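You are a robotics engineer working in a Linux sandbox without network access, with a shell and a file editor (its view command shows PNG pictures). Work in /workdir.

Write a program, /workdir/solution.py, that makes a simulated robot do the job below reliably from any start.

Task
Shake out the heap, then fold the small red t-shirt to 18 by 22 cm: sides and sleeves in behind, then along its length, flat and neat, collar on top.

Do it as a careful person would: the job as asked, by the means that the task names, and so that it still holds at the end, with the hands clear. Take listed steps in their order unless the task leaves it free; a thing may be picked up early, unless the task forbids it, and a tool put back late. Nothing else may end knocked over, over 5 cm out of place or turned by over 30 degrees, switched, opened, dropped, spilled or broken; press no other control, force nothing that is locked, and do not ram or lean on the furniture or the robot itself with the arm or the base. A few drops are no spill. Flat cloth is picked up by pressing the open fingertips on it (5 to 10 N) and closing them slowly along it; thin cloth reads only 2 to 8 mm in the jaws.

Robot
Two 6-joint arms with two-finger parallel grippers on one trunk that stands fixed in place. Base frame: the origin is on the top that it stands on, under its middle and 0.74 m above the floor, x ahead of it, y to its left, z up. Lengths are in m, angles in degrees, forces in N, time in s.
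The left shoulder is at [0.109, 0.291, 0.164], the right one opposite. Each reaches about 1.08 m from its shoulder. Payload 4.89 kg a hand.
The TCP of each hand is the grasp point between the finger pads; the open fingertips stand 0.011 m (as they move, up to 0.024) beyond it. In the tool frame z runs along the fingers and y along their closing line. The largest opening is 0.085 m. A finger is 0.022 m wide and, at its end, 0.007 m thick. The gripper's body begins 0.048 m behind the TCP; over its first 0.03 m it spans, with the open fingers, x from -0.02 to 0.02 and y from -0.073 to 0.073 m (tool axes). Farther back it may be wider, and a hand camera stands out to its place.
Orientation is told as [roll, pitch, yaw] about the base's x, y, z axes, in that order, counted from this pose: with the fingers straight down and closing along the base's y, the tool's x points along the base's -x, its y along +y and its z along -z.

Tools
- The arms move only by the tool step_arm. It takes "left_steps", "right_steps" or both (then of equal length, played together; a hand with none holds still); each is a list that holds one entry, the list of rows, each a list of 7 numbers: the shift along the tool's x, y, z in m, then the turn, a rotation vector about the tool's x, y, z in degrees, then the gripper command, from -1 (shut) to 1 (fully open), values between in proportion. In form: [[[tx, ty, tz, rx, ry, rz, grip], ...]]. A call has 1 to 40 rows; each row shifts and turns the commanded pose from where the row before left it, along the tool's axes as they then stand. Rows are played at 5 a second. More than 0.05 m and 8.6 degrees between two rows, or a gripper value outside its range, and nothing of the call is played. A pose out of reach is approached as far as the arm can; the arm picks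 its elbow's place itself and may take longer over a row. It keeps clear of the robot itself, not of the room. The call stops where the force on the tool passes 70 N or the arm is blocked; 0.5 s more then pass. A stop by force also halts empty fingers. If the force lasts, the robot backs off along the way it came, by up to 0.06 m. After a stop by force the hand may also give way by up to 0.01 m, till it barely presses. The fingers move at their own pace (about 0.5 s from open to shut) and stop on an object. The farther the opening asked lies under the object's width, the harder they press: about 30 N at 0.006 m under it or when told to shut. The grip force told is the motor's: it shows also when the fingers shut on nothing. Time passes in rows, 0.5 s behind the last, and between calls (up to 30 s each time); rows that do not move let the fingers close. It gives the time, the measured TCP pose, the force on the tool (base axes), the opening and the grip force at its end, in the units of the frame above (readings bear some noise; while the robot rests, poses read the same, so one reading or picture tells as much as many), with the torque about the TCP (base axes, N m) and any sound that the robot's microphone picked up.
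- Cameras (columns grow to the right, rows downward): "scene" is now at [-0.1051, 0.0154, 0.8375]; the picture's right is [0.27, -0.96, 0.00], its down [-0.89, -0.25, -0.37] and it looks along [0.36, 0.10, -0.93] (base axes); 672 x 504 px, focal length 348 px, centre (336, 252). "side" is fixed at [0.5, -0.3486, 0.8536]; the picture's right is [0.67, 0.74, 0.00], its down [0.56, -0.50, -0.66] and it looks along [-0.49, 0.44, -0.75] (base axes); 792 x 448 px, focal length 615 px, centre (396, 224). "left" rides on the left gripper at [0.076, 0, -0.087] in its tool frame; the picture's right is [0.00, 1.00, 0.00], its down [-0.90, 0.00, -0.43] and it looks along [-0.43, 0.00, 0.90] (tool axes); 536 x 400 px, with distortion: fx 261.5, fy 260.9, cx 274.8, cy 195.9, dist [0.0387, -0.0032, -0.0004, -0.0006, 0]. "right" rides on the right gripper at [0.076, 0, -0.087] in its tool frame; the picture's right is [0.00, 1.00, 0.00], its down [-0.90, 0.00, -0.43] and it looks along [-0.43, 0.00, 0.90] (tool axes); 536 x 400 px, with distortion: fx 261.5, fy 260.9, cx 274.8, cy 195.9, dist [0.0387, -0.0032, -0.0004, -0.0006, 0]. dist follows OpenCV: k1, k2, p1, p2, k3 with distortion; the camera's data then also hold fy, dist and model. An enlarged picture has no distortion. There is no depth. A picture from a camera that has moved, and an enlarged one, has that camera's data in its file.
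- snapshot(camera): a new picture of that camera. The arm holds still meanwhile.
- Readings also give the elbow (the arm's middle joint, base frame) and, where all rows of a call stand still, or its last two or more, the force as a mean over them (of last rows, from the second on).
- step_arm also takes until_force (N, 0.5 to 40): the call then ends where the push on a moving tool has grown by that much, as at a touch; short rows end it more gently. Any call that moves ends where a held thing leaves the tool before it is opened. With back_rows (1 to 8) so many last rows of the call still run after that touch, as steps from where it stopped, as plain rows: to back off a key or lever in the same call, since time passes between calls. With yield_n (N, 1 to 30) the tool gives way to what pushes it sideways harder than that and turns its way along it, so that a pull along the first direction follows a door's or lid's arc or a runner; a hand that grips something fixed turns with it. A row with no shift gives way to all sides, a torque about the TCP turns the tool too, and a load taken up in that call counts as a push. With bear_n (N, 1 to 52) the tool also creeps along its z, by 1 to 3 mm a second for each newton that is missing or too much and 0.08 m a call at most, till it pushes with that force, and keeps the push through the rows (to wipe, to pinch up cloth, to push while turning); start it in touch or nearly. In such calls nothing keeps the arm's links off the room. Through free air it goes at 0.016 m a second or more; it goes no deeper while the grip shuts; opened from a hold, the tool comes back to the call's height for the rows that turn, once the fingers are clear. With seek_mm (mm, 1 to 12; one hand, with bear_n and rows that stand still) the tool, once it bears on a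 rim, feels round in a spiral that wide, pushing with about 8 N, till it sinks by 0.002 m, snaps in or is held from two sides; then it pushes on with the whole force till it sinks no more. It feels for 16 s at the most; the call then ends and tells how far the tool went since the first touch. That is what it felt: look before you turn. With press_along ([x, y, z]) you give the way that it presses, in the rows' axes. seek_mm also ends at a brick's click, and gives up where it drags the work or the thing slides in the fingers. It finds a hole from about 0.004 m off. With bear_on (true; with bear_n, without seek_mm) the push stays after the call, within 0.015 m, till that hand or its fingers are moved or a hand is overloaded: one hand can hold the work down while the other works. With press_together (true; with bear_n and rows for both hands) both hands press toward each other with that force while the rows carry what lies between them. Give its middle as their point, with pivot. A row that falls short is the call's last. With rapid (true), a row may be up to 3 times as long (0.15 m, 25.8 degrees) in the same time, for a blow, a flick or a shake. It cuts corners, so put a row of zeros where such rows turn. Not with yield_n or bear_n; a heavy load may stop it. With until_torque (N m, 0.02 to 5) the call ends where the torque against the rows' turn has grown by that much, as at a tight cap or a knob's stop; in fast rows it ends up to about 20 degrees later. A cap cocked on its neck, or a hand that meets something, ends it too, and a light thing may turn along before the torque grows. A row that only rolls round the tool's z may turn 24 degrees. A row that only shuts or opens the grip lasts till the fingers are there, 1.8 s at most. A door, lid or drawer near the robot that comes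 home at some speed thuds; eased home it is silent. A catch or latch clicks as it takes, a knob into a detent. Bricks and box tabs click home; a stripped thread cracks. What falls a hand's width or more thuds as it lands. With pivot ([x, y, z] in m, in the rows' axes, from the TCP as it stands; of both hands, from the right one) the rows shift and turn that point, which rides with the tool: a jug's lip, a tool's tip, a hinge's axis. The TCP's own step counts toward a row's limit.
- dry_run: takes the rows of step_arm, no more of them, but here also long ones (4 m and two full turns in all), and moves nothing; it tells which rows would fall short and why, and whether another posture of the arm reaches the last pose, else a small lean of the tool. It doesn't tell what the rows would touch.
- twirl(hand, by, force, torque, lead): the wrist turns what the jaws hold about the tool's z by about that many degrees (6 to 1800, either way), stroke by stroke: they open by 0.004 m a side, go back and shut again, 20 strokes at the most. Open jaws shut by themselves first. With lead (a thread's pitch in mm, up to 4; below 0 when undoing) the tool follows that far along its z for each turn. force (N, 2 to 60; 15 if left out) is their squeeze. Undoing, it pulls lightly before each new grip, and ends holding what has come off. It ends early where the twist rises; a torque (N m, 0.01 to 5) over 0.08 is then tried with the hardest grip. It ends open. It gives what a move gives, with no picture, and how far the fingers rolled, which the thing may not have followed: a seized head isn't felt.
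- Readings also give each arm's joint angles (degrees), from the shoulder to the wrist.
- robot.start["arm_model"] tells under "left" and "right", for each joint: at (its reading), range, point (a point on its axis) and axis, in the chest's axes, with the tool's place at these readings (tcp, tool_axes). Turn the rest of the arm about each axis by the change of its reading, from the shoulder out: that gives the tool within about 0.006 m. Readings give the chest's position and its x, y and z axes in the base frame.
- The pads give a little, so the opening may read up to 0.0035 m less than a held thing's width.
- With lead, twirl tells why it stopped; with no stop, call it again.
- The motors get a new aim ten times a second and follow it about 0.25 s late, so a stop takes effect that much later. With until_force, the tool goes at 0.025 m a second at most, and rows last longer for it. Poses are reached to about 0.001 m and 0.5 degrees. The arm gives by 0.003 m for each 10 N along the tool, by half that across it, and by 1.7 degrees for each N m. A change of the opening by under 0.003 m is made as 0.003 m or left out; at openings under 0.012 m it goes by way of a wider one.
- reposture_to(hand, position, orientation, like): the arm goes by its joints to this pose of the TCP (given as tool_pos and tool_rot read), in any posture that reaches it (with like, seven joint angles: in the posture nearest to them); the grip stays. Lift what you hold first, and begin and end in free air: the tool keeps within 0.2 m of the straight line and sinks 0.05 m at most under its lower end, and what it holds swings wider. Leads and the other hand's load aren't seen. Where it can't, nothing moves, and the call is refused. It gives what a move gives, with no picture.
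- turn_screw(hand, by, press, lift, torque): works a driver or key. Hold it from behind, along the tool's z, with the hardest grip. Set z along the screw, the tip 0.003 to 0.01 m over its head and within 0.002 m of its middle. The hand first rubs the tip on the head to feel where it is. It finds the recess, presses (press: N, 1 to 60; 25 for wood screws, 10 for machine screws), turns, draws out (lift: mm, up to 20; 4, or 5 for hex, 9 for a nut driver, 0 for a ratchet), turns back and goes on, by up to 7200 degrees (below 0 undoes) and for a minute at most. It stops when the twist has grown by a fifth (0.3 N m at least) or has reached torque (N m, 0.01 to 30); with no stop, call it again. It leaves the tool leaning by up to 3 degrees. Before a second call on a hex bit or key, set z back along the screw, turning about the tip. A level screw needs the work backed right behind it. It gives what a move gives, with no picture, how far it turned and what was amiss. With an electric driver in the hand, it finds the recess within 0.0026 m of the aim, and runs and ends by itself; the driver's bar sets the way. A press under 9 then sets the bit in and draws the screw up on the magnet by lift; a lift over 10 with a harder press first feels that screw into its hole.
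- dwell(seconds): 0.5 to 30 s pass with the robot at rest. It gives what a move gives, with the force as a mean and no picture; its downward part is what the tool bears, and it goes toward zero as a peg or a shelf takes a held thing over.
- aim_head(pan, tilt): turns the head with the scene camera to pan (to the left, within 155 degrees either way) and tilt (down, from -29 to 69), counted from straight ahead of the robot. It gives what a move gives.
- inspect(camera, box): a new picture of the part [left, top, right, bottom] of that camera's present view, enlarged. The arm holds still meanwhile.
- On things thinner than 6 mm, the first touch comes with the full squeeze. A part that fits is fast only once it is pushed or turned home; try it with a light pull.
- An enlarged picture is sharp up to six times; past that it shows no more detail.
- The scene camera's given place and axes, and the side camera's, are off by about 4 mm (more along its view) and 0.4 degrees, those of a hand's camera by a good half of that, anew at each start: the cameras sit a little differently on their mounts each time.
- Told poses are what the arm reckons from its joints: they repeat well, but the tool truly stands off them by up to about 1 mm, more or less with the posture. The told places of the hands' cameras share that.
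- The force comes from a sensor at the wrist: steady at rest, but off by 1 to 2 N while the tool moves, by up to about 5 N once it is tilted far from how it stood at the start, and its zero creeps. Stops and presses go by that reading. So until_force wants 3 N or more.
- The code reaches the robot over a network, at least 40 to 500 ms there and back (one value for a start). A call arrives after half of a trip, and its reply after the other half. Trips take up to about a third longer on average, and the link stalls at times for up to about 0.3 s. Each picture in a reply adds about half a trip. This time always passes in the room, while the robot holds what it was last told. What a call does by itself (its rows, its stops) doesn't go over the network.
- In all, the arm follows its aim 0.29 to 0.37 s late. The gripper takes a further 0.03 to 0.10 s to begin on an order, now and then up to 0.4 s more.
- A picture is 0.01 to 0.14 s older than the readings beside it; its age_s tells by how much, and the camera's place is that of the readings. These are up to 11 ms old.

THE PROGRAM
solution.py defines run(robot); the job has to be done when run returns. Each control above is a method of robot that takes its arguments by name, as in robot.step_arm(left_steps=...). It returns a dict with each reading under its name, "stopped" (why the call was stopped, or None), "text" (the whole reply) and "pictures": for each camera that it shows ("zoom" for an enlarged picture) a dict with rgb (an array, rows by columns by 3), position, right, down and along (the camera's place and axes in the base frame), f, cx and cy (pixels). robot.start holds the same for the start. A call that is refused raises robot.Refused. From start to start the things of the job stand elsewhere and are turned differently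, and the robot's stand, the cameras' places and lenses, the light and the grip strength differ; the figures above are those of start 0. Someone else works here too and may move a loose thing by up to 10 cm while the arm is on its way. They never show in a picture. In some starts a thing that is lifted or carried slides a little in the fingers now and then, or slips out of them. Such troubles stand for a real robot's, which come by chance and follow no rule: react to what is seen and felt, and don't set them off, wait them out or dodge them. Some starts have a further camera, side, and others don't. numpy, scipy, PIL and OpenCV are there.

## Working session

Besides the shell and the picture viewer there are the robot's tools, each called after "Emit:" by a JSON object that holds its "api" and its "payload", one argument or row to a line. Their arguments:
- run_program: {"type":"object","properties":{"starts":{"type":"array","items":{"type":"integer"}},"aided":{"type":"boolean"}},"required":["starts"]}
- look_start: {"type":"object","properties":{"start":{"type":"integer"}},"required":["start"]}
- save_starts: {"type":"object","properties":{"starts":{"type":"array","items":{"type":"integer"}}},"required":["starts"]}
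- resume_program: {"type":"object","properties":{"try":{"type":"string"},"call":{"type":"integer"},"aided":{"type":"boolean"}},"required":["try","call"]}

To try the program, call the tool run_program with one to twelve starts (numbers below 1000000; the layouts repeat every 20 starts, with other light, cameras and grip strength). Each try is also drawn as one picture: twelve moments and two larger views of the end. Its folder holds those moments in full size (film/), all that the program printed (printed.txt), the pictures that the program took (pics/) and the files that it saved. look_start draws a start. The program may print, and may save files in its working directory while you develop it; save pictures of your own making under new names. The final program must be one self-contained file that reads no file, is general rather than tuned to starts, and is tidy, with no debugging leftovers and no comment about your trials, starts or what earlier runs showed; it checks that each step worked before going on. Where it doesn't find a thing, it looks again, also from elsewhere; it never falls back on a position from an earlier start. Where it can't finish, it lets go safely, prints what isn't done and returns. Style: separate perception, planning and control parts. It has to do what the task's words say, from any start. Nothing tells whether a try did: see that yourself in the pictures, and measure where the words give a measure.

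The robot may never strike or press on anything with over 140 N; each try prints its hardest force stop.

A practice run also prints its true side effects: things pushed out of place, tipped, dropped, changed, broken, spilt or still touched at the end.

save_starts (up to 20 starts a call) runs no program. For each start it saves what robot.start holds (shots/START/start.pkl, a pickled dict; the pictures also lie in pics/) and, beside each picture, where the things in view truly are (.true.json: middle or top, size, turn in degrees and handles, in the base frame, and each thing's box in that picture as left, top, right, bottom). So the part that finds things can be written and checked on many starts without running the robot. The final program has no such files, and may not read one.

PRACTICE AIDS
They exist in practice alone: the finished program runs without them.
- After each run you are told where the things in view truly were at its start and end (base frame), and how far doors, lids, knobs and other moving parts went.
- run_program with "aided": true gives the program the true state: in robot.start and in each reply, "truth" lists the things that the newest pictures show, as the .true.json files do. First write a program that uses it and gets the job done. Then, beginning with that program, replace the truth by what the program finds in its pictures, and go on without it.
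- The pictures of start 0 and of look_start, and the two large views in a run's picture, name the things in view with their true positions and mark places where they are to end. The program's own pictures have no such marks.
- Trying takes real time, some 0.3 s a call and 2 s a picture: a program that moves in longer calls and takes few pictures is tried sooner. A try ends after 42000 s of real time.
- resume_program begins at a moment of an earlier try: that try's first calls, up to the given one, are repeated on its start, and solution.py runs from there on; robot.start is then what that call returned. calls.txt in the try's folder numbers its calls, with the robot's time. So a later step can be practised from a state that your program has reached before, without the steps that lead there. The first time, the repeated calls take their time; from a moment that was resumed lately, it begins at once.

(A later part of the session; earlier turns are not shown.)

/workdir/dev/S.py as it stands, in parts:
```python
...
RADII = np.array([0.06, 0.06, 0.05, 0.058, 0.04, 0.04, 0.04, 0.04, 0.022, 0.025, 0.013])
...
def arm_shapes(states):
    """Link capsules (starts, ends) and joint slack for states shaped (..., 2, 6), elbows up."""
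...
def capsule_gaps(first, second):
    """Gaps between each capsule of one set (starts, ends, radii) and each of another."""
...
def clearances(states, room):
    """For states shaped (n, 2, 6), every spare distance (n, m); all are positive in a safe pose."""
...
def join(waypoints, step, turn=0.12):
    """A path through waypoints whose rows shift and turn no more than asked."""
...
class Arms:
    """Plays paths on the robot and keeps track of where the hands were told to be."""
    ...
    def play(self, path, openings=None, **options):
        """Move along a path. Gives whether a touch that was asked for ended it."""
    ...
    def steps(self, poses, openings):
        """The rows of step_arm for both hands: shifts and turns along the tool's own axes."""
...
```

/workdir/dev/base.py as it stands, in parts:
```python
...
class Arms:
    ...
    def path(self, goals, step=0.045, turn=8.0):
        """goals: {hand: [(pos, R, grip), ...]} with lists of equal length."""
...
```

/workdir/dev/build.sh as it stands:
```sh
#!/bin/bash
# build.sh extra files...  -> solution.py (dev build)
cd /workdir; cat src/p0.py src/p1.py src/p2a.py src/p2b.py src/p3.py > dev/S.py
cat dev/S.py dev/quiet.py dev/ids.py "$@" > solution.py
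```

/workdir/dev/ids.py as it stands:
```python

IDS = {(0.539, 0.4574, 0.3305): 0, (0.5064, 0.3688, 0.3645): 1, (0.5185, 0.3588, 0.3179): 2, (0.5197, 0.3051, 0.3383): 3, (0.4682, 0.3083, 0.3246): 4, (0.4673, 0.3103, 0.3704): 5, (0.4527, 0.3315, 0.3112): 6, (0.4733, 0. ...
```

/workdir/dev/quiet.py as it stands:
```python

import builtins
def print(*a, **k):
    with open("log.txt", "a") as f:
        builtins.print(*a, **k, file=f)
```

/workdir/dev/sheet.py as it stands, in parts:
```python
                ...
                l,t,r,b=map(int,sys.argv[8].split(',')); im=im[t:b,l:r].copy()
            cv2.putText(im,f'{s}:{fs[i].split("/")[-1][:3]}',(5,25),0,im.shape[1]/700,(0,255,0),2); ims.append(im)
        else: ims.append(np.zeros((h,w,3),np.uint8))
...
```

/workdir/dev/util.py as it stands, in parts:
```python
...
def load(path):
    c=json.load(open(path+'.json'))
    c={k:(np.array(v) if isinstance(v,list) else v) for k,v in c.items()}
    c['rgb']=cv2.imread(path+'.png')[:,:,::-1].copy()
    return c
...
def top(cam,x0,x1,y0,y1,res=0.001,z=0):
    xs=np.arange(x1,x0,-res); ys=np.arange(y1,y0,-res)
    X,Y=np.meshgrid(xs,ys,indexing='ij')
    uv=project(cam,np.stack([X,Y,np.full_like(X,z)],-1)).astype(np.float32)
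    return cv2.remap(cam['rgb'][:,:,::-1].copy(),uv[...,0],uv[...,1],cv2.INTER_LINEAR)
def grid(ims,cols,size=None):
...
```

View /workdir/dev/v.jpg

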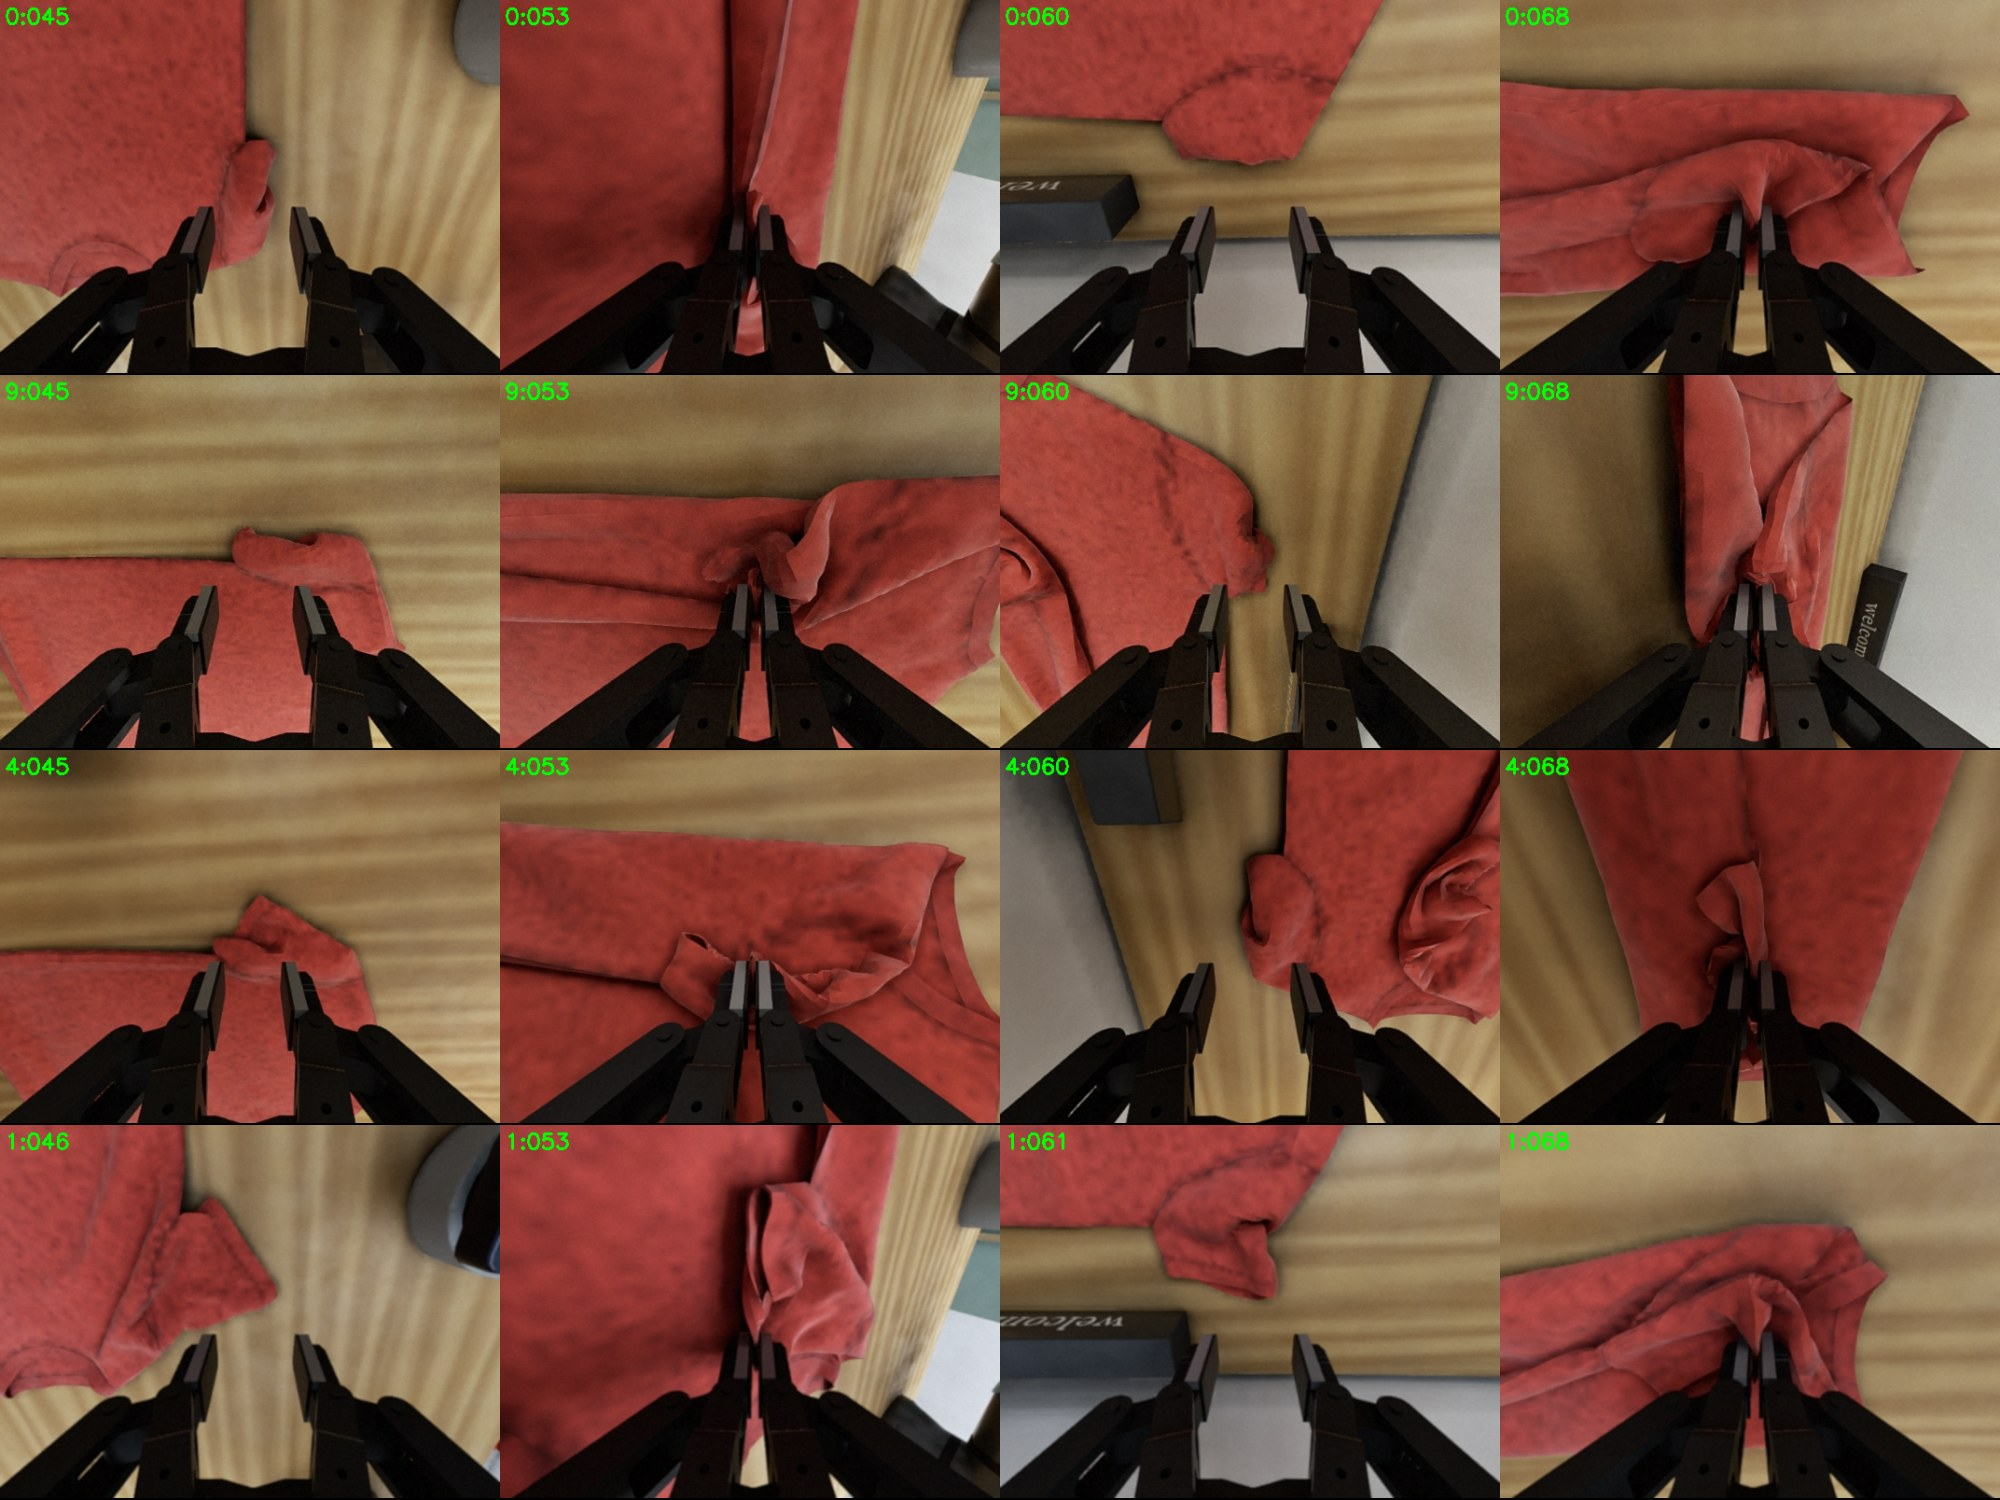

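```bash
cd /workdir; grep -h TRUTH runs/007_start4/log.txt | tail -4 | cut -c1-400; for s in 0 1 2 3 4 7 9 12 13 14; do grep -h TRUTH runs/007_start$s/log.txt | python3 -c "
import sys
L=[eval(l.split('TRUTH')[1]) for l in sys.stdin]
print($s,[(t['lies_open'],t['top_z']) for t in L[3:]])"; done
cat > dev/tops.py <<'E'
import sys,glob; sys.path.insert(0,'/workdir/dev')
from util import *
# tops.py run starts idx cols [scale] : top views of zoom pictures with 5 cm grid ticks
run,starts,idx,cols=sys.argv[1:5]; res=float(sys.argv[5]) if len(sys.argv)>5 else 0.00125
box=eval(sys.argv[6]) if len(sys.argv)>6 else (0.1,0.62,-0.24,0.34)
ims=[]
for s in starts.split(','):
    fs=sorted(glob.glob(f'/workdir/runs/{run}_start{s}/pics/*zoom.png')); prev=None
    for i in map(int,idx.split(',')):
        if not -len(fs)<=i<len(fs): ims.append(np.zeros((10,10,3),np.uint8)); continue
        c=load(fs[i][:-4]); im=top(c,*box,res,0.004)
        f=im.astype(float); m=((f[...,1]<0.56*f[...,2])&(f[...,1]-f[...,0]<0.27*(f[...,2]-f[...,0]))&(f[...,2]>35)).astype(np.uint8)
        im=np.clip(im*(170/np.median(f[...,2][m>0])),0,255).astype(np.uint8)
        if prev is not None: cv2.drawContours(im,prev,-1,(255,255,0),1)
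        prev=[max(cv2.findContours(m,cv2.RETR_EXTERNAL,cv2.CHAIN_APPROX_NONE)[0],key=len)]
        for x in np.arange(0.1,0.65,0.05):
            for y in np.arange(-0.25,0.4,0.05): cv2.circle(im,(int((box[3]-y)/res),int((box[1]-x)/res)),1,(255,255,255),-1)
        cv2.putText(im,f'{s}:{fs[i].split("/")[-1][:3]}',(5,20),0,0.6,(0,255,0),2); ims.append(im)
h,w=max(i.shape[0] for i in ims),max(i.shape[1] for i in ims)
cv2.imwrite('/workdir/dev/v.jpg',grid(ims,int(cols),(w,h)),[1,90])
E
python3 dev/tops.py 007 0,2,4,7,9,12 4,5,6 6 0.0017
```

```text
   TRUTH {'centre': [0.408, 0.026, 0.007], 'corners': [[0.516, -0.189, 0.006], [0.551, 0.164, 0.017], [0.324, 0.237, 0.006], [0.293, -0.2, 0.002]], 'top_z': 0.042, 'own_corners': [[0.364, -0.201, 0.007], [0.516, -0.189, 0.006], [0.538, 0.101, 0.001], [0.403, 0.1, 0.022]], 'lies_open': 0.63, 'neck': [0.378, 0.225, 0.002]}
   TRUTH {'centre': [0.386, 0.026, 0.01], 'corners': [[0.423, -0.185, 0.024], [0.464, 0.218, 0.011], [0.339, 0.238, 0.006], [0.292, -0.197, 0.003]], 'top_z': 0.042, 'own_corners': [[0.363, -0.201, 0.007], [0.423, -0.185, 0.024], [0.408, 0.111, 0.029], [0.413, 0.098, 0.017]], 'lies_open': 0.42, 'neck': [0.391, 0.224, 0.002]}
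   TRUTH {'centre': [0.387, -0.005, 0.057], 'corners': [[0.426, -0.162, 0.025], [0.461, 0.042, 0.012], [0.313, 0.05, 0.024], [0.295, -0.176, 0.004]], 'top_z': 0.197, 'own_corners': [[0.366, -0.181, 0.007], [0.426, -0.162, 0.025], [0.419, 0.009, 0.078], [0.408, 0.039, 0.081]], 'lies_open': 0.25, 'neck': [0.38, 0.052, 0.181]}
   TRUTH {'centre': [0.386, -0.077, 0.018], 'corners': [[0.449, -0.183, 0.014], [0.459, 0.017, 0.021], [0.309, 0.017, 0.009], [0.296, -0.163, 0.004]], 'top_z': 0.058, 'own_corners': [[0.366, -0.172, 0.007], [0.43, -0.15, 0.011], [0.402, -0.098, 0.018], [0.406, -0.074, 0.025]], 'lies_open': 0.22, 'neck': [0.379, -0.17, 0.029]}
0 [(0.14, 0.548), (0.69, 0.031), (0.16, 0.537), (0.88, 0.041), (0.89, 0.041), (0.65, 0.042), (0.35, 0.047), (0.35, 0.047)]
1 [(0.15, 0.547), (0.68, 0.027), (0.16, 0.539), (0.8, 0.033), (0.79, 0.032), (0.6, 0.051), (0.33, 0.06), (0.33, 0.06)]
2 [(0.14, 0.538), (0.68, 0.028), (0.14, 0.535), (0.89, 0.032), (0.89, 0.032), (0.67, 0.037), (0.39, 0.051), (0.39, 0.051)]
3 [(0.14, 0.539), (0.65, 0.03), (0.13, 0.537), (0.83, 0.035), (0.83, 0.035), (0.62, 0.048), (0.43, 0.04), (0.43, 0.04)]
4 [(0.13, 0.538), (0.66, 0.031), (0.11, 0.543), (0.87, 0.036), (0.91, 0.034), (0.63, 0.042), (0.42, 0.042), (0.25, 0.197), (0.22, 0.058)]
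7 [(0.13, 0.545), (0.67, 0.04), (0.16, 0.535), (0.89, 0.028), (0.9, 0.027), (0.62, 0.042), (0.41, 0.046), (0.41, 0.046)]
9 [(0.13, 0.54), (0.64, 0.035), (0.13, 0.535), (0.88, 0.034), (0.9, 0.034), (0.64, 0.044), (0.38, 0.056), (0.38, 0.056)]
12 [(0.13, 0.549), (0.67, 0.037), (0.12, 0.539), (0.85, 0.034), (0.89, 0.031), (0.69, 0.032), (0.41, 0.048), (0.41, 0.048)]
13 [(0.15, 0.538), (0.68, 0.028), (0.16, 0.539), (0.89, 0.032), (0.9, 0.032), (0.64, 0.041), (0.64, 0.041), (0.36, 0.2), (0.34, 0.04)]
14 [(0.16, 0.536), (0.66, 0.032), (0.17, 0.536), (0.81, 0.032), (0.82, 0.032), (0.66, 0.058), (0.62, 0.107)]
```

View /workdir/dev/v.jpg

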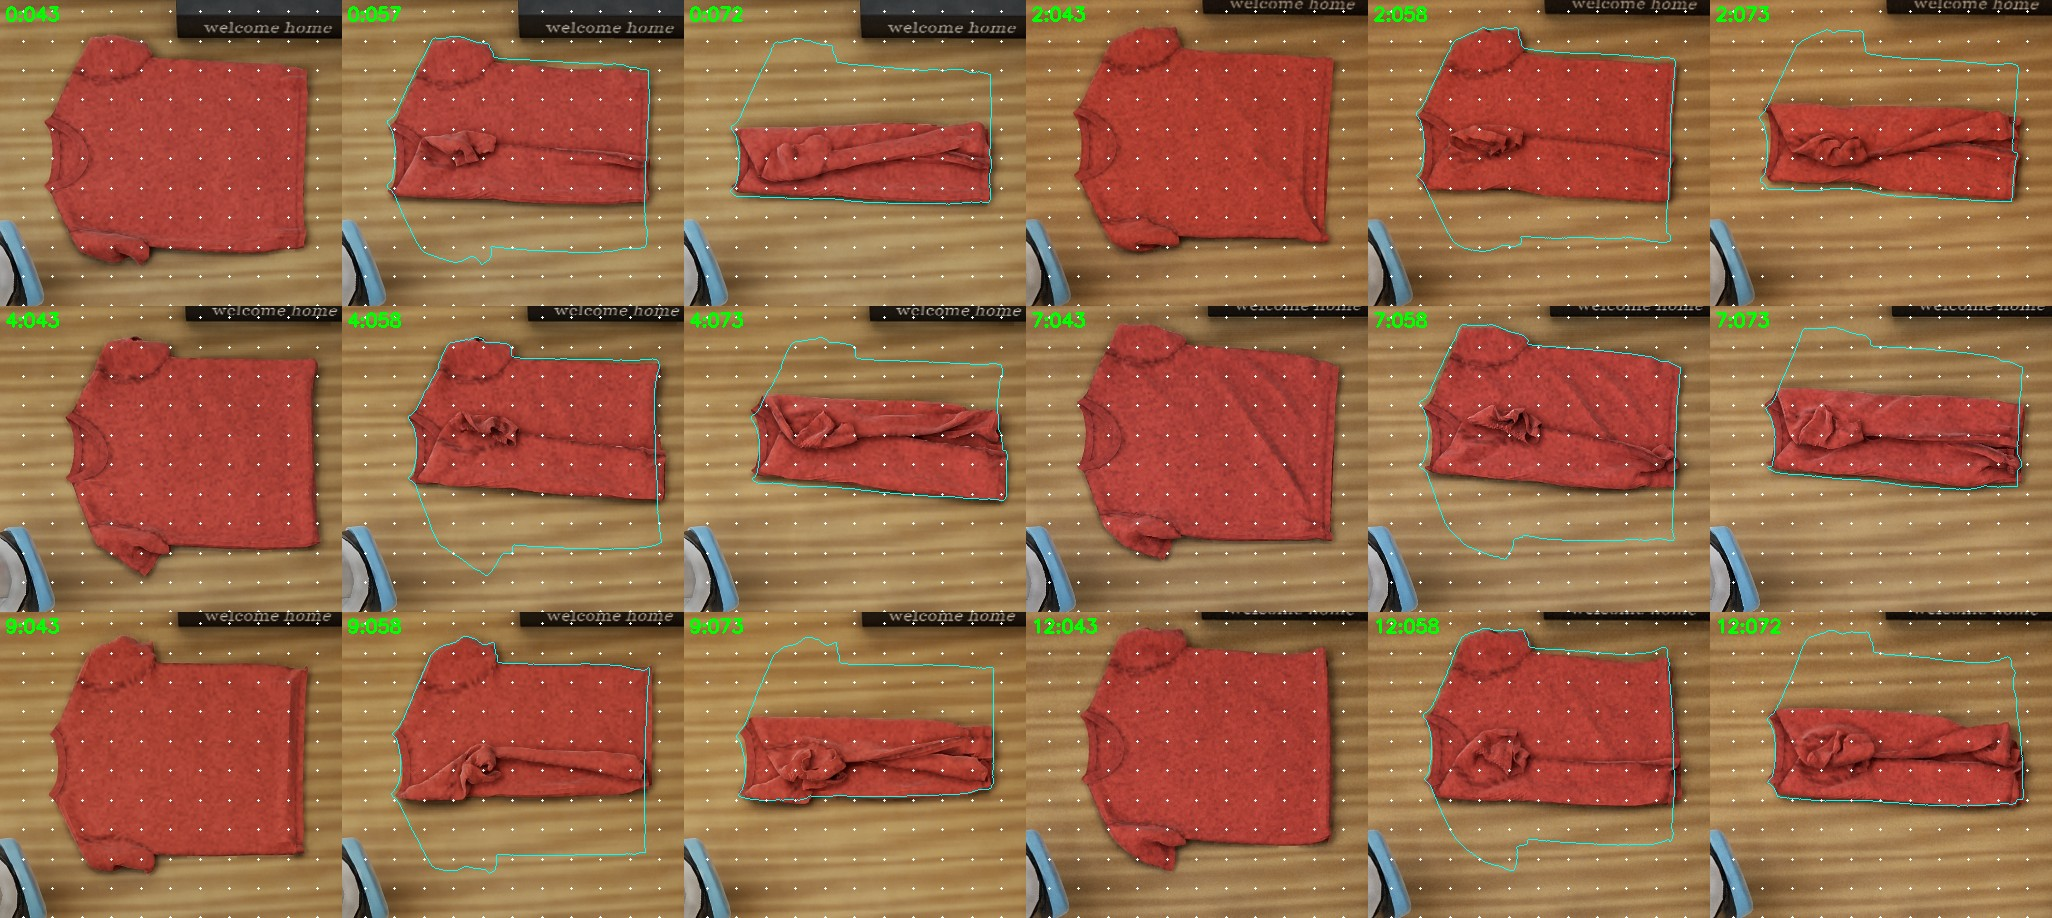

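```bash
cd /workdir; cat > dev/e6.py <<'E'

import pickle
def run(robot):
    arms = Arms(robot)
    class R:
        far = 5; right = -5
        def thing_gap(s, p): return np.ones(p.shape[:-1])
    rng = np.random.default_rng(int(robot.start["left_tool_pos"][0] * 1e4))
    arms.play(join([arms.state, np.array([[0.4, 0.3, 0.3, 0, 0, 0], [0.4, -0.25, 0.3, 0, 0, 0]])], 0.04)[1:], 0.0)
    out = []
    while len(out) < 260:
        c = np.array([rng.uniform(0.3, 0.42), rng.uniform(-0.18, 0.28), rng.uniform(0.02, 0.5)])
        ang = rng.choice([-1, 1]) * rng.uniform(1.0, 1.8)
        span = rng.uniform(0.11, 0.2) if rng.random() < 0.6 else rng.uniform(0.2, 0.32)
        e = np.array([-math.sin(ang), math.cos(ang), 0])
        st = np.zeros((2, 6)); st[0, :3] = c + span / 2 * e; st[1, :3] = c - span / 2 * e
        st[:, 3:5] = rng.normal(0, 0.35, (2, 2)); st[:, 5] = rng.uniform(-2.8, 2.8, 2)
        a, b, slack = arm_shapes(st)
        gaps = capsule_gaps((a[0], b[0], RADII), (a[1], b[1], RADII))
        if not 0.0 < gaps.min() < 0.06 or slack.min() < 0: continue
        cl = clearances(st[None], R())[0]
        if np.sum(cl < 0) > np.sum(gaps[1:, 1:].min(1) < 0.025): continue
        pre = st.copy(); pre[0, :3] += 0.07 * e + [0, 0.05, 0]; pre[1, :3] -= 0.07 * e + [0, 0.05, 0]
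        pre[:, 3:5] *= 0.7
        mid = np.array([[0.4, 0.3, 0.3, 0, 0, st[0, 5]], [0.4, -0.25, 0.3, 0, 0, st[1, 5]]])
        try:
            r = robot.dry_run(**arms.steps(np.array([mid, pre, st]), np.zeros(3)))
            out.append((st, gaps, r["text"]))
        except robot.Refused as x:
            out.append((st, gaps, "REFUSED " + str(x)))
    pickle.dump(out, open("dry.pkl", "wb"))
E
dev/build.sh dev/e6.py
```

```text
(no output)
```

Emit:
{"api": "run_program", "payload": {
  "starts": [14,19,10,1],
  "aided": true
}}

```text
start 14: the program ran to its end; ended at 90 s after 261 calls; force stops 0; side effects: none; picture: runs/008_start14/film.png
truly, at the start (base frame, m): small red t-shirt middle [0.182, 0.002, 0.032], its own corners (two of the hem, then the upper outer ends) [[0.261, 0.006, 0.001], [0.189, -0.003, 0.001], [0.133, 0.1, 0.001], [0.237, -0.075, 0.001]], the middle of its top edge [0.098, 0.024, 0.005], 20% lying open; welcome sign middle [0.567, -0.164, 0.025], turned -90.0 degrees; ironing basket middle [0.425, -0.457, 0.045], turned -3.0 degrees
truly, at the end (base frame, m): small red t-shirt middle [0.182, 0.002, 0.032], its own corners (two of the hem, then the upper outer ends) [[0.261, 0.006, 0.001], [0.189, -0.003, 0.001], [0.133, 0.1, 0.001], [0.237, -0.075, 0.001]], the middle of its top edge [0.098, 0.024, 0.005], 20% lying open; welcome sign middle [0.567, -0.164, 0.025], turned -90.0 degrees; ironing basket middle [0.425, -0.457, 0.045], turned -3.0 degrees

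start 19: the program ran to its end; ended at 101 s after 261 calls; force stops 0; side effects: none; picture: runs/008_start19/film.png
truly, at the start (base frame, m): small red t-shirt middle [0.182, 0.002, 0.032], its own corners (two of the hem, then the upper outer ends) [[0.261, 0.006, 0.001], [0.189, -0.003, 0.001], [0.133, 0.1, 0.001], [0.237, -0.075, 0.001]], the middle of its top edge [0.098, 0.024, 0.005], 20% lying open; welcome sign middle [0.567, -0.164, 0.025], turned -90.0 degrees; ironing basket middle [0.451, -0.457, 0.045], turned 1.0 degrees
truly, at the end (base frame, m): small red t-shirt middle [0.182, 0.002, 0.032], its own corners (two of the hem, then the upper outer ends) [[0.261, 0.006, 0.001], [0.189, -0.003, 0.001], [0.133, 0.1, 0.001], [0.237, -0.075, 0.001]], the middle of its top edge [0.098, 0.024, 0.005], 20% lying open; welcome sign middle [0.567, -0.164, 0.025], turned -90.0 degrees; ironing basket middle [0.451, -0.457, 0.045], turned 1.0 degrees

start 10: the program ran to its end; ended at 124 s after 261 calls; force stops 0; side effects: none; picture: runs/008_start10/film.png
truly, at the start (base frame, m): small red t-shirt middle [0.288, 0.07, 0.032], its own corners (two of the hem, then the upper outer ends) [[0.209, 0.065, 0.001], [0.281, 0.074, 0.001], [0.337, -0.028, 0.001], [0.233, 0.147, 0.001]], the middle of its top edge [0.372, 0.048, 0.005], 20% lying open; welcome sign middle [0.667, -0.114, 0.025], turned -90.0 degrees; ironing basket middle [0.567, -0.411, 0.045], turned 0.0 degrees
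truly, at the end (base frame, m): small red t-shirt middle [0.288, 0.07, 0.032], its own corners (two of the hem, then the upper outer ends) [[0.209, 0.065, 0.001], [0.281, 0.074, 0.001], [0.337, -0.028, 0.001], [0.233, 0.147, 0.001]], the middle of its top edge [0.372, 0.048, 0.005], 20% lying open; ironing basket middle [0.567, -0.411, 0.045], turned 0.0 degrees; welcome sign middle [0.667, -0.114, 0.025], turned -90.0 degrees

start 1: the program ran to its end; ended at 48 s after 261 calls; force stops 0; side effects: none; picture: runs/008_start1/film.png
truly, at the start (base frame, m): small red t-shirt middle [0.232, 0.052, 0.032], its own corners (two of the hem, then the upper outer ends) [[0.311, 0.056, 0.001], [0.239, 0.047, 0.001], [0.183, 0.15, 0.001], [0.287, -0.025, 0.001]], the middle of its top edge [0.148, 0.074, 0.005], 20% lying open; welcome sign middle [0.617, -0.114, 0.025], turned -90.0 degrees; ironing basket middle [0.472, -0.413, 0.045], turned 2.0 degrees
truly, at the end (base frame, m): small red t-shirt middle [0.232, 0.052, 0.032], its own corners (two of the hem, then the upper outer ends) [[0.311, 0.056, 0.001], [0.239, 0.047, 0.001], [0.183, 0.15, 0.001], [0.287, -0.025, 0.001]], the middle of its top edge [0.148, 0.074, 0.005], 20% lying open; ironing basket middle [0.472, -0.413, 0.045], turned 2.0 degrees; welcome sign middle [0.617, -0.114, 0.025], turned -90.0 degrees
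```

```bash
cd /workdir; ls; ls src dev runs; wc -l src/*.py dev/*.py; cat dev/build.sh
```

```text
dev
pics
runs
shots
solution.py
src
start0
dev:
S.py
base.py
build.sh
common.py
e1.py
e2.py
e3.py
e4.py
e5.py
e6.py
ids.py
kin.py
mock0.py
mock1.py
quiet.py
sheet.py
starts0.jpg
starts1.jpg
starts2.jpg
starts3.jpg
t_room.py
tops.py
util.py
v.jpg

runs:
002_start1
003_start2
004_start1
004_start3
004_start4
004_start7
005_start0
006_start1
006_start10
006_start11
006_start12
006_start15
006_start17
006_start2
006_start3
006_start4
006_start5
006_start7
006_start9
007_start0
007_start1
007_start12
007_start13
007_start14
007_start2
007_start3
007_start4
007_start5
007_start6
007_start7
007_start9
008_start1
008_start10
008_start14
008_start19

src:
p0.py
p1.py
p2a.py
p2b.py
p3.py
    45 src/p0.py
   186 src/p1.py
   152 src/p2a.py
   140 src/p2b.py
    95 src/p3.py
   618 dev/S.py
    98 dev/base.py
    16 dev/common.py
    25 dev/e1.py
    61 dev/e2.py
    26 dev/e3.py
    91 dev/e4.py
   162 dev/e5.py
    31 dev/e6.py
     2 dev/ids.py
    58 dev/kin.py
    42 dev/mock0.py
    98 dev/mock1.py
     5 dev/quiet.py
    15 dev/sheet.py
    18 dev/t_room.py
    20 dev/tops.py
    28 dev/util.py
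  2032 total
#!/bin/bash
# build.sh extra files...  -> solution.py (dev build)
cd /workdir; cat src/p0.py src/p1.py src/p2a.py src/p2b.py src/p3.py > dev/S.py
cat dev/S.py dev/quiet.py dev/ids.py "$@" > solution.py
```

```bash
cd /workdir; cat src/p0.py src/p1.py
```

```text
"""Shake out a heaped red t-shirt and fold it to 18 by 22 cm with two arms.

Perception turns pictures into top views of the table and reads the shirt's
outline in them. Planning chooses grips and hand paths that keep clear of the
robot and the room. Control plays them and checks the readings. The job puts
the steps in order and looks at the result of each before it goes on.

A hand's state is (x, y, z, roll, pitch, yaw) in m and rad: the point between
its shut fingertips and its orientation. Both hands make an array (2, 6), left
first, and a path is an array (rows, 2, 6).
"""
import itertools
import math
from collections import namedtuple

import cv2
import numpy as np
from scipy.ndimage import gaussian_filter1d, map_coordinates
from scipy.spatial.transform import Rotation

FOLDED_WIDTH, FOLDED_LENGTH = 0.18, 0.22
HANDS = ("left", "right")
UP = np.array([0.0, 0.0, 1.0])


class Setback(Exception):
    """A step did not work as planned."""


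def unit(vector):
    return vector / np.maximum(np.linalg.norm(vector, axis=-1, keepdims=True), 1e-9)


def across(direction):
    """The level direction a quarter turn to the left of the given one."""
    return np.array([-direction[1], direction[0]])


def heading(direction):
    return math.atan2(direction[1], direction[0])


def wrap(angle):
    return (angle + math.pi) % (2 * math.pi) - math.pi


# --------------------------------------------------------------------------
# Perception
# --------------------------------------------------------------------------

def project(picture, points):
    """Pixel columns and rows of base-frame points; far outside if not ahead of the camera."""
    ray = np.asarray(points, float) - picture["position"]
    depth = ray @ picture["along"]
    ahead = depth > 0.02
    depth = np.where(ahead, depth, 1.0)
    x, y = ray @ picture["right"] / depth, ray @ picture["down"] / depth
    if "dist" in picture:
        k1, k2, p1, p2, k3 = picture["dist"]
        r2 = np.minimum(x * x + y * y, 2.5)
        scale = 1 + r2 * (k1 + r2 * (k2 + r2 * k3))
        x, y = (x * scale + 2 * p1 * x * y + p2 * (r2 + 2 * x * x),
                y * scale + 2 * p2 * x * y + p1 * (r2 + 2 * y * y))
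    pixels = np.stack([picture["cx"] + picture["f"] * x,
                       picture["cy"] + picture.get("fy", picture["f"]) * y], -1)
    return np.where(ahead[..., None], pixels, -1e4)


def is_red(rgb):
    r, g, b = np.moveaxis(cv2.GaussianBlur(rgb, (0, 0), 0.8).astype(np.float32), -1, 0)
    return (r > 35) & (g < 0.56 * r) & (g - b < 0.27 * (r - b))


def disc(radius):
    return cv2.getStructuringElement(cv2.MORPH_ELLIPSE, (2 * radius + 1, 2 * radius + 1))


def largest_part(mask):
    count, labels, stats, _ = cv2.connectedComponentsWithStats(mask.astype(np.uint8))
    if count < 2:
        return np.zeros(mask.shape, bool)
    return labels == 1 + np.argmax(stats[1:, cv2.CC_STAT_AREA])


class Grid:
    """Square cells on a plane, by default the table top; rows run along its first axis."""

    def __init__(self, low, high, cell, origin=(0, 0, 0.004), axes=((1, 0, 0), (0, 1, 0))):
        self.low, self.cell = np.array(low, float), cell
        first, second = (np.arange(a, b, cell) for a, b in zip(low, high))
        self.places = np.stack(np.meshgrid(first, second, indexing="ij"), -1)
        self.points = np.asarray(origin, float) + self.places @ np.asarray(axes, float)

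    def draw(self, picture, image=None):
        """The picture (or an image of the same size) as it falls on the plane."""
        pixels = project(picture, self.points).astype(np.float32) - 0.5
        image = picture["rgb"] if image is None else image
        return cv2.remap(np.ascontiguousarray(image), pixels, None, cv2.INTER_LINEAR)

    def seen(self, picture, hidden=None):
        free = np.ones(picture["rgb"].shape[:2], bool) if hidden is None else ~hidden
        return self.draw(picture, free.astype(np.uint8) * 255) > 250

    def sample(self, image, places):
        index = np.moveaxis((np.asarray(places) - self.low) / self.cell, -1, 0)
        return map_coordinates(image, index, order=1, mode="nearest")


def robot_shadow(picture, capsules):
    """Mask of the picture's pixels that the robot itself covers."""
    mask = np.zeros(picture["rgb"].shape[:2], np.uint8)
    for start, end, radius in capsules:
        centres = np.linspace(start, end, 24)
        depths = (centres - picture["position"]) @ picture["along"]
        for pixel, depth in zip(project(picture, centres), depths):
            if depth > 0.1:
                size = picture["f"] * (1.25 * radius + 0.008) / depth
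                cv2.circle(mask, (int(pixel[0]), int(pixel[1])), int(size), 1, -1)
    return mask.astype(bool)


class Room:
    """The table's far and right edges, where walls are taken to stand, and the things on it."""

    THING_HEIGHT = 0.10

    def __init__(self, picture, capsules):
        self.grid = grid = Grid((-0.3, -0.8), (1.0, 0.8), 0.004, origin=(0, 0, 0))
        rgb = grid.draw(picture)
        seen = grid.seen(picture, robot_shadow(picture, capsules))
        x, y = np.moveaxis(grid.places, -1, 0)
        red = is_red(rgb)
        colour = cv2.GaussianBlur(rgb.astype(np.float32), (0, 0), 1.0)
        light = colour.sum(-1) + 1
        warmth = (colour[..., 0] - colour[..., 2]) / light
        bare = seen & ~red & (np.abs(x - 0.3) < 0.2) & (np.abs(y) < 0.25)
        wood = seen & (warmth > 0.68 * np.median(warmth[bare])) & (light > 100)
        wood = largest_part(cv2.morphologyEx(wood.astype(np.uint8), cv2.MORPH_OPEN, disc(2)))
        if wood.sum() * grid.cell ** 2 < 0.15:
            raise Setback("the table is not in view")
        ahead, beside = wood & (np.abs(y - 0.1) < 0.3), wood & (x < 0.05)
        self.far = np.percentile(np.where(ahead, x, -1).max(0)[ahead.any(0)], 75)
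        self.right = min(np.percentile(np.where(beside, y, 1).min(1)[beside.any(1)], 15), -0.51)
        near_cloth = cv2.dilate(red.astype(np.uint8), disc(8)).astype(bool)
        dark = (light < 0.66 * np.median(light[bare])) & seen & ~near_cloth
        dark &= (x > 0.22) & (x < self.far - 0.012) & (y > self.right + 0.012) & (y < 0.42)
        dark = cv2.morphologyEx(dark.astype(np.uint8), cv2.MORPH_OPEN, disc(2))
        self.things = cv2.morphologyEx(dark, cv2.MORPH_CLOSE, disc(7))
        self.distance = grid.cell * (cv2.distanceTransform(1 - self.things, cv2.DIST_L2, 5).clip(0, 200)
                                     - cv2.distanceTransform(self.things, cv2.DIST_L2, 5))

    def thing_gap(self, points):
        """Distance from base-frame points to the nearest thing on the table."""
        aside = self.grid.sample(self.distance, points[..., :2])
        return np.maximum(aside, points[..., 2] - self.THING_HEIGHT)


Corner = namedtuple("Corner", "place outward turn index")


class Outline:
    """The cloth's outline on a plane: a ring of evenly spaced points, the cloth on its left."""

    STEP = 0.002

    def __init__(self, grid, mask):
        mask = cv2.morphologyEx(mask.astype(np.uint8), cv2.MORPH_CLOSE, disc(2))
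        mask = largest_part(cv2.morphologyEx(mask, cv2.MORPH_OPEN, disc(1)))
        if mask.sum() * grid.cell ** 2 < 0.004:
            raise Setback("the shirt is not in view")
        contours, _ = cv2.findContours(mask.astype(np.uint8), cv2.RETR_EXTERNAL, cv2.CHAIN_APPROX_NONE)
        self.grid = grid
        self.mask = cv2.drawContours(np.zeros(mask.shape, np.uint8), contours, 0, 1, -1).astype(bool)
        self.inside = grid.places[self.mask]
        self.area = len(self.inside) * grid.cell ** 2
        self.centre = self.inside.mean(0)
        ring = gaussian_filter1d(grid.low + grid.cell * contours[0][:, 0, ::-1], 1.5, axis=0, mode="wrap")
        if np.sum(ring[:, 0] * np.roll(ring[:, 1], -1) - ring[:, 1] * np.roll(ring[:, 0], -1)) < 0:
            ring = ring[::-1]
        ring = np.vstack([ring, ring[:1]])
        walked = np.r_[0, np.cumsum(np.linalg.norm(np.diff(ring, axis=0), axis=1))]
        marks = np.arange(0, walked[-1], self.STEP)
        self.ring = np.stack([np.interp(marks, walked, column) for column in ring.T], -1)

    def corners(self, reach=0.022, least_turn=math.radians(40)):
        """The places where the outline turns outward sharply."""
        span = int(reach / self.STEP)
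        before = unit(self.ring - np.roll(self.ring, span, 0))
        after = unit(np.roll(self.ring, -span, 0) - self.ring)
        turn = np.arctan2(before[:, 0] * after[:, 1] - before[:, 1] * after[:, 0], (before * after).sum(1))
        peak = np.max([np.roll(turn, k) for k in range(-span, span + 1)], 0)
        return [Corner(self.ring[i], unit(before[i] - after[i]), turn[i], i)
                for i in np.flatnonzero((turn == peak) & (turn > least_turn))]

    def stretch(self, first, last):
        """The ring's points from one corner to the next."""
        count = (last.index - first.index) % len(self.ring)
        return np.roll(self.ring, -first.index, 0)[:count + 1]



def shirt_on_table(picture, room):
    grid = Grid((0.0, room.right), (room.far + 0.02, 0.52), 0.0015)
    return Outline(grid, grid.draw(picture, is_red(picture["rgb"]).astype(np.uint8) * 255) > 127)


def shirt_in_air(picture, state):
    """The outline of the cloth hanging between the hands, as (distance to the left, height)."""
    middle = state[:, :2].mean(0)
    leftward = unit(state[0, :2] - state[1, :2])
    grid = Grid((-0.35, 0.0), (0.35, state[:, 2].mean() + 0.02), 0.0015,
                origin=np.r_[middle, 0], axes=(np.r_[leftward, 0], UP))
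    return Outline(grid, grid.draw(picture, is_red(picture["rgb"]).astype(np.uint8) * 255) > 127)


def cloth_shift(outline, pictures, places):
    """How far the cloth around some places lies from an outline in close pictures, and how well it fits there."""
    half, search, cell = 0.045, 0.03, 0.001
    score, weight = 0.0, 1.0
    for picture, place in zip(pictures, places):
        close = Grid(place - half, place + half - cell / 2, cell)
        wide = Grid(place - half - search, place + half + search - cell / 2, cell)
        seen = close.seen(picture, picture["rgb"].max(-1) < 45)
        red = close.draw(picture, is_red(picture["rgb"]).astype(np.uint8) * 255) > 127
        expected = outline.grid.sample(outline.mask.astype(np.float32), wide.places)
        score = score + cv2.matchTemplate(2 * expected - 1, ((2 * red - 1) * seen).astype(np.float32), cv2.TM_CCORR)
        weight += seen.sum()
    shifts = search - cell * np.stack(np.indices(score.shape), -1)
    score = score / weight - 20 * (shifts ** 2).sum(-1)
    best = np.unravel_index(score.argmax(), score.shape)
    return shifts[best], score[best]
```

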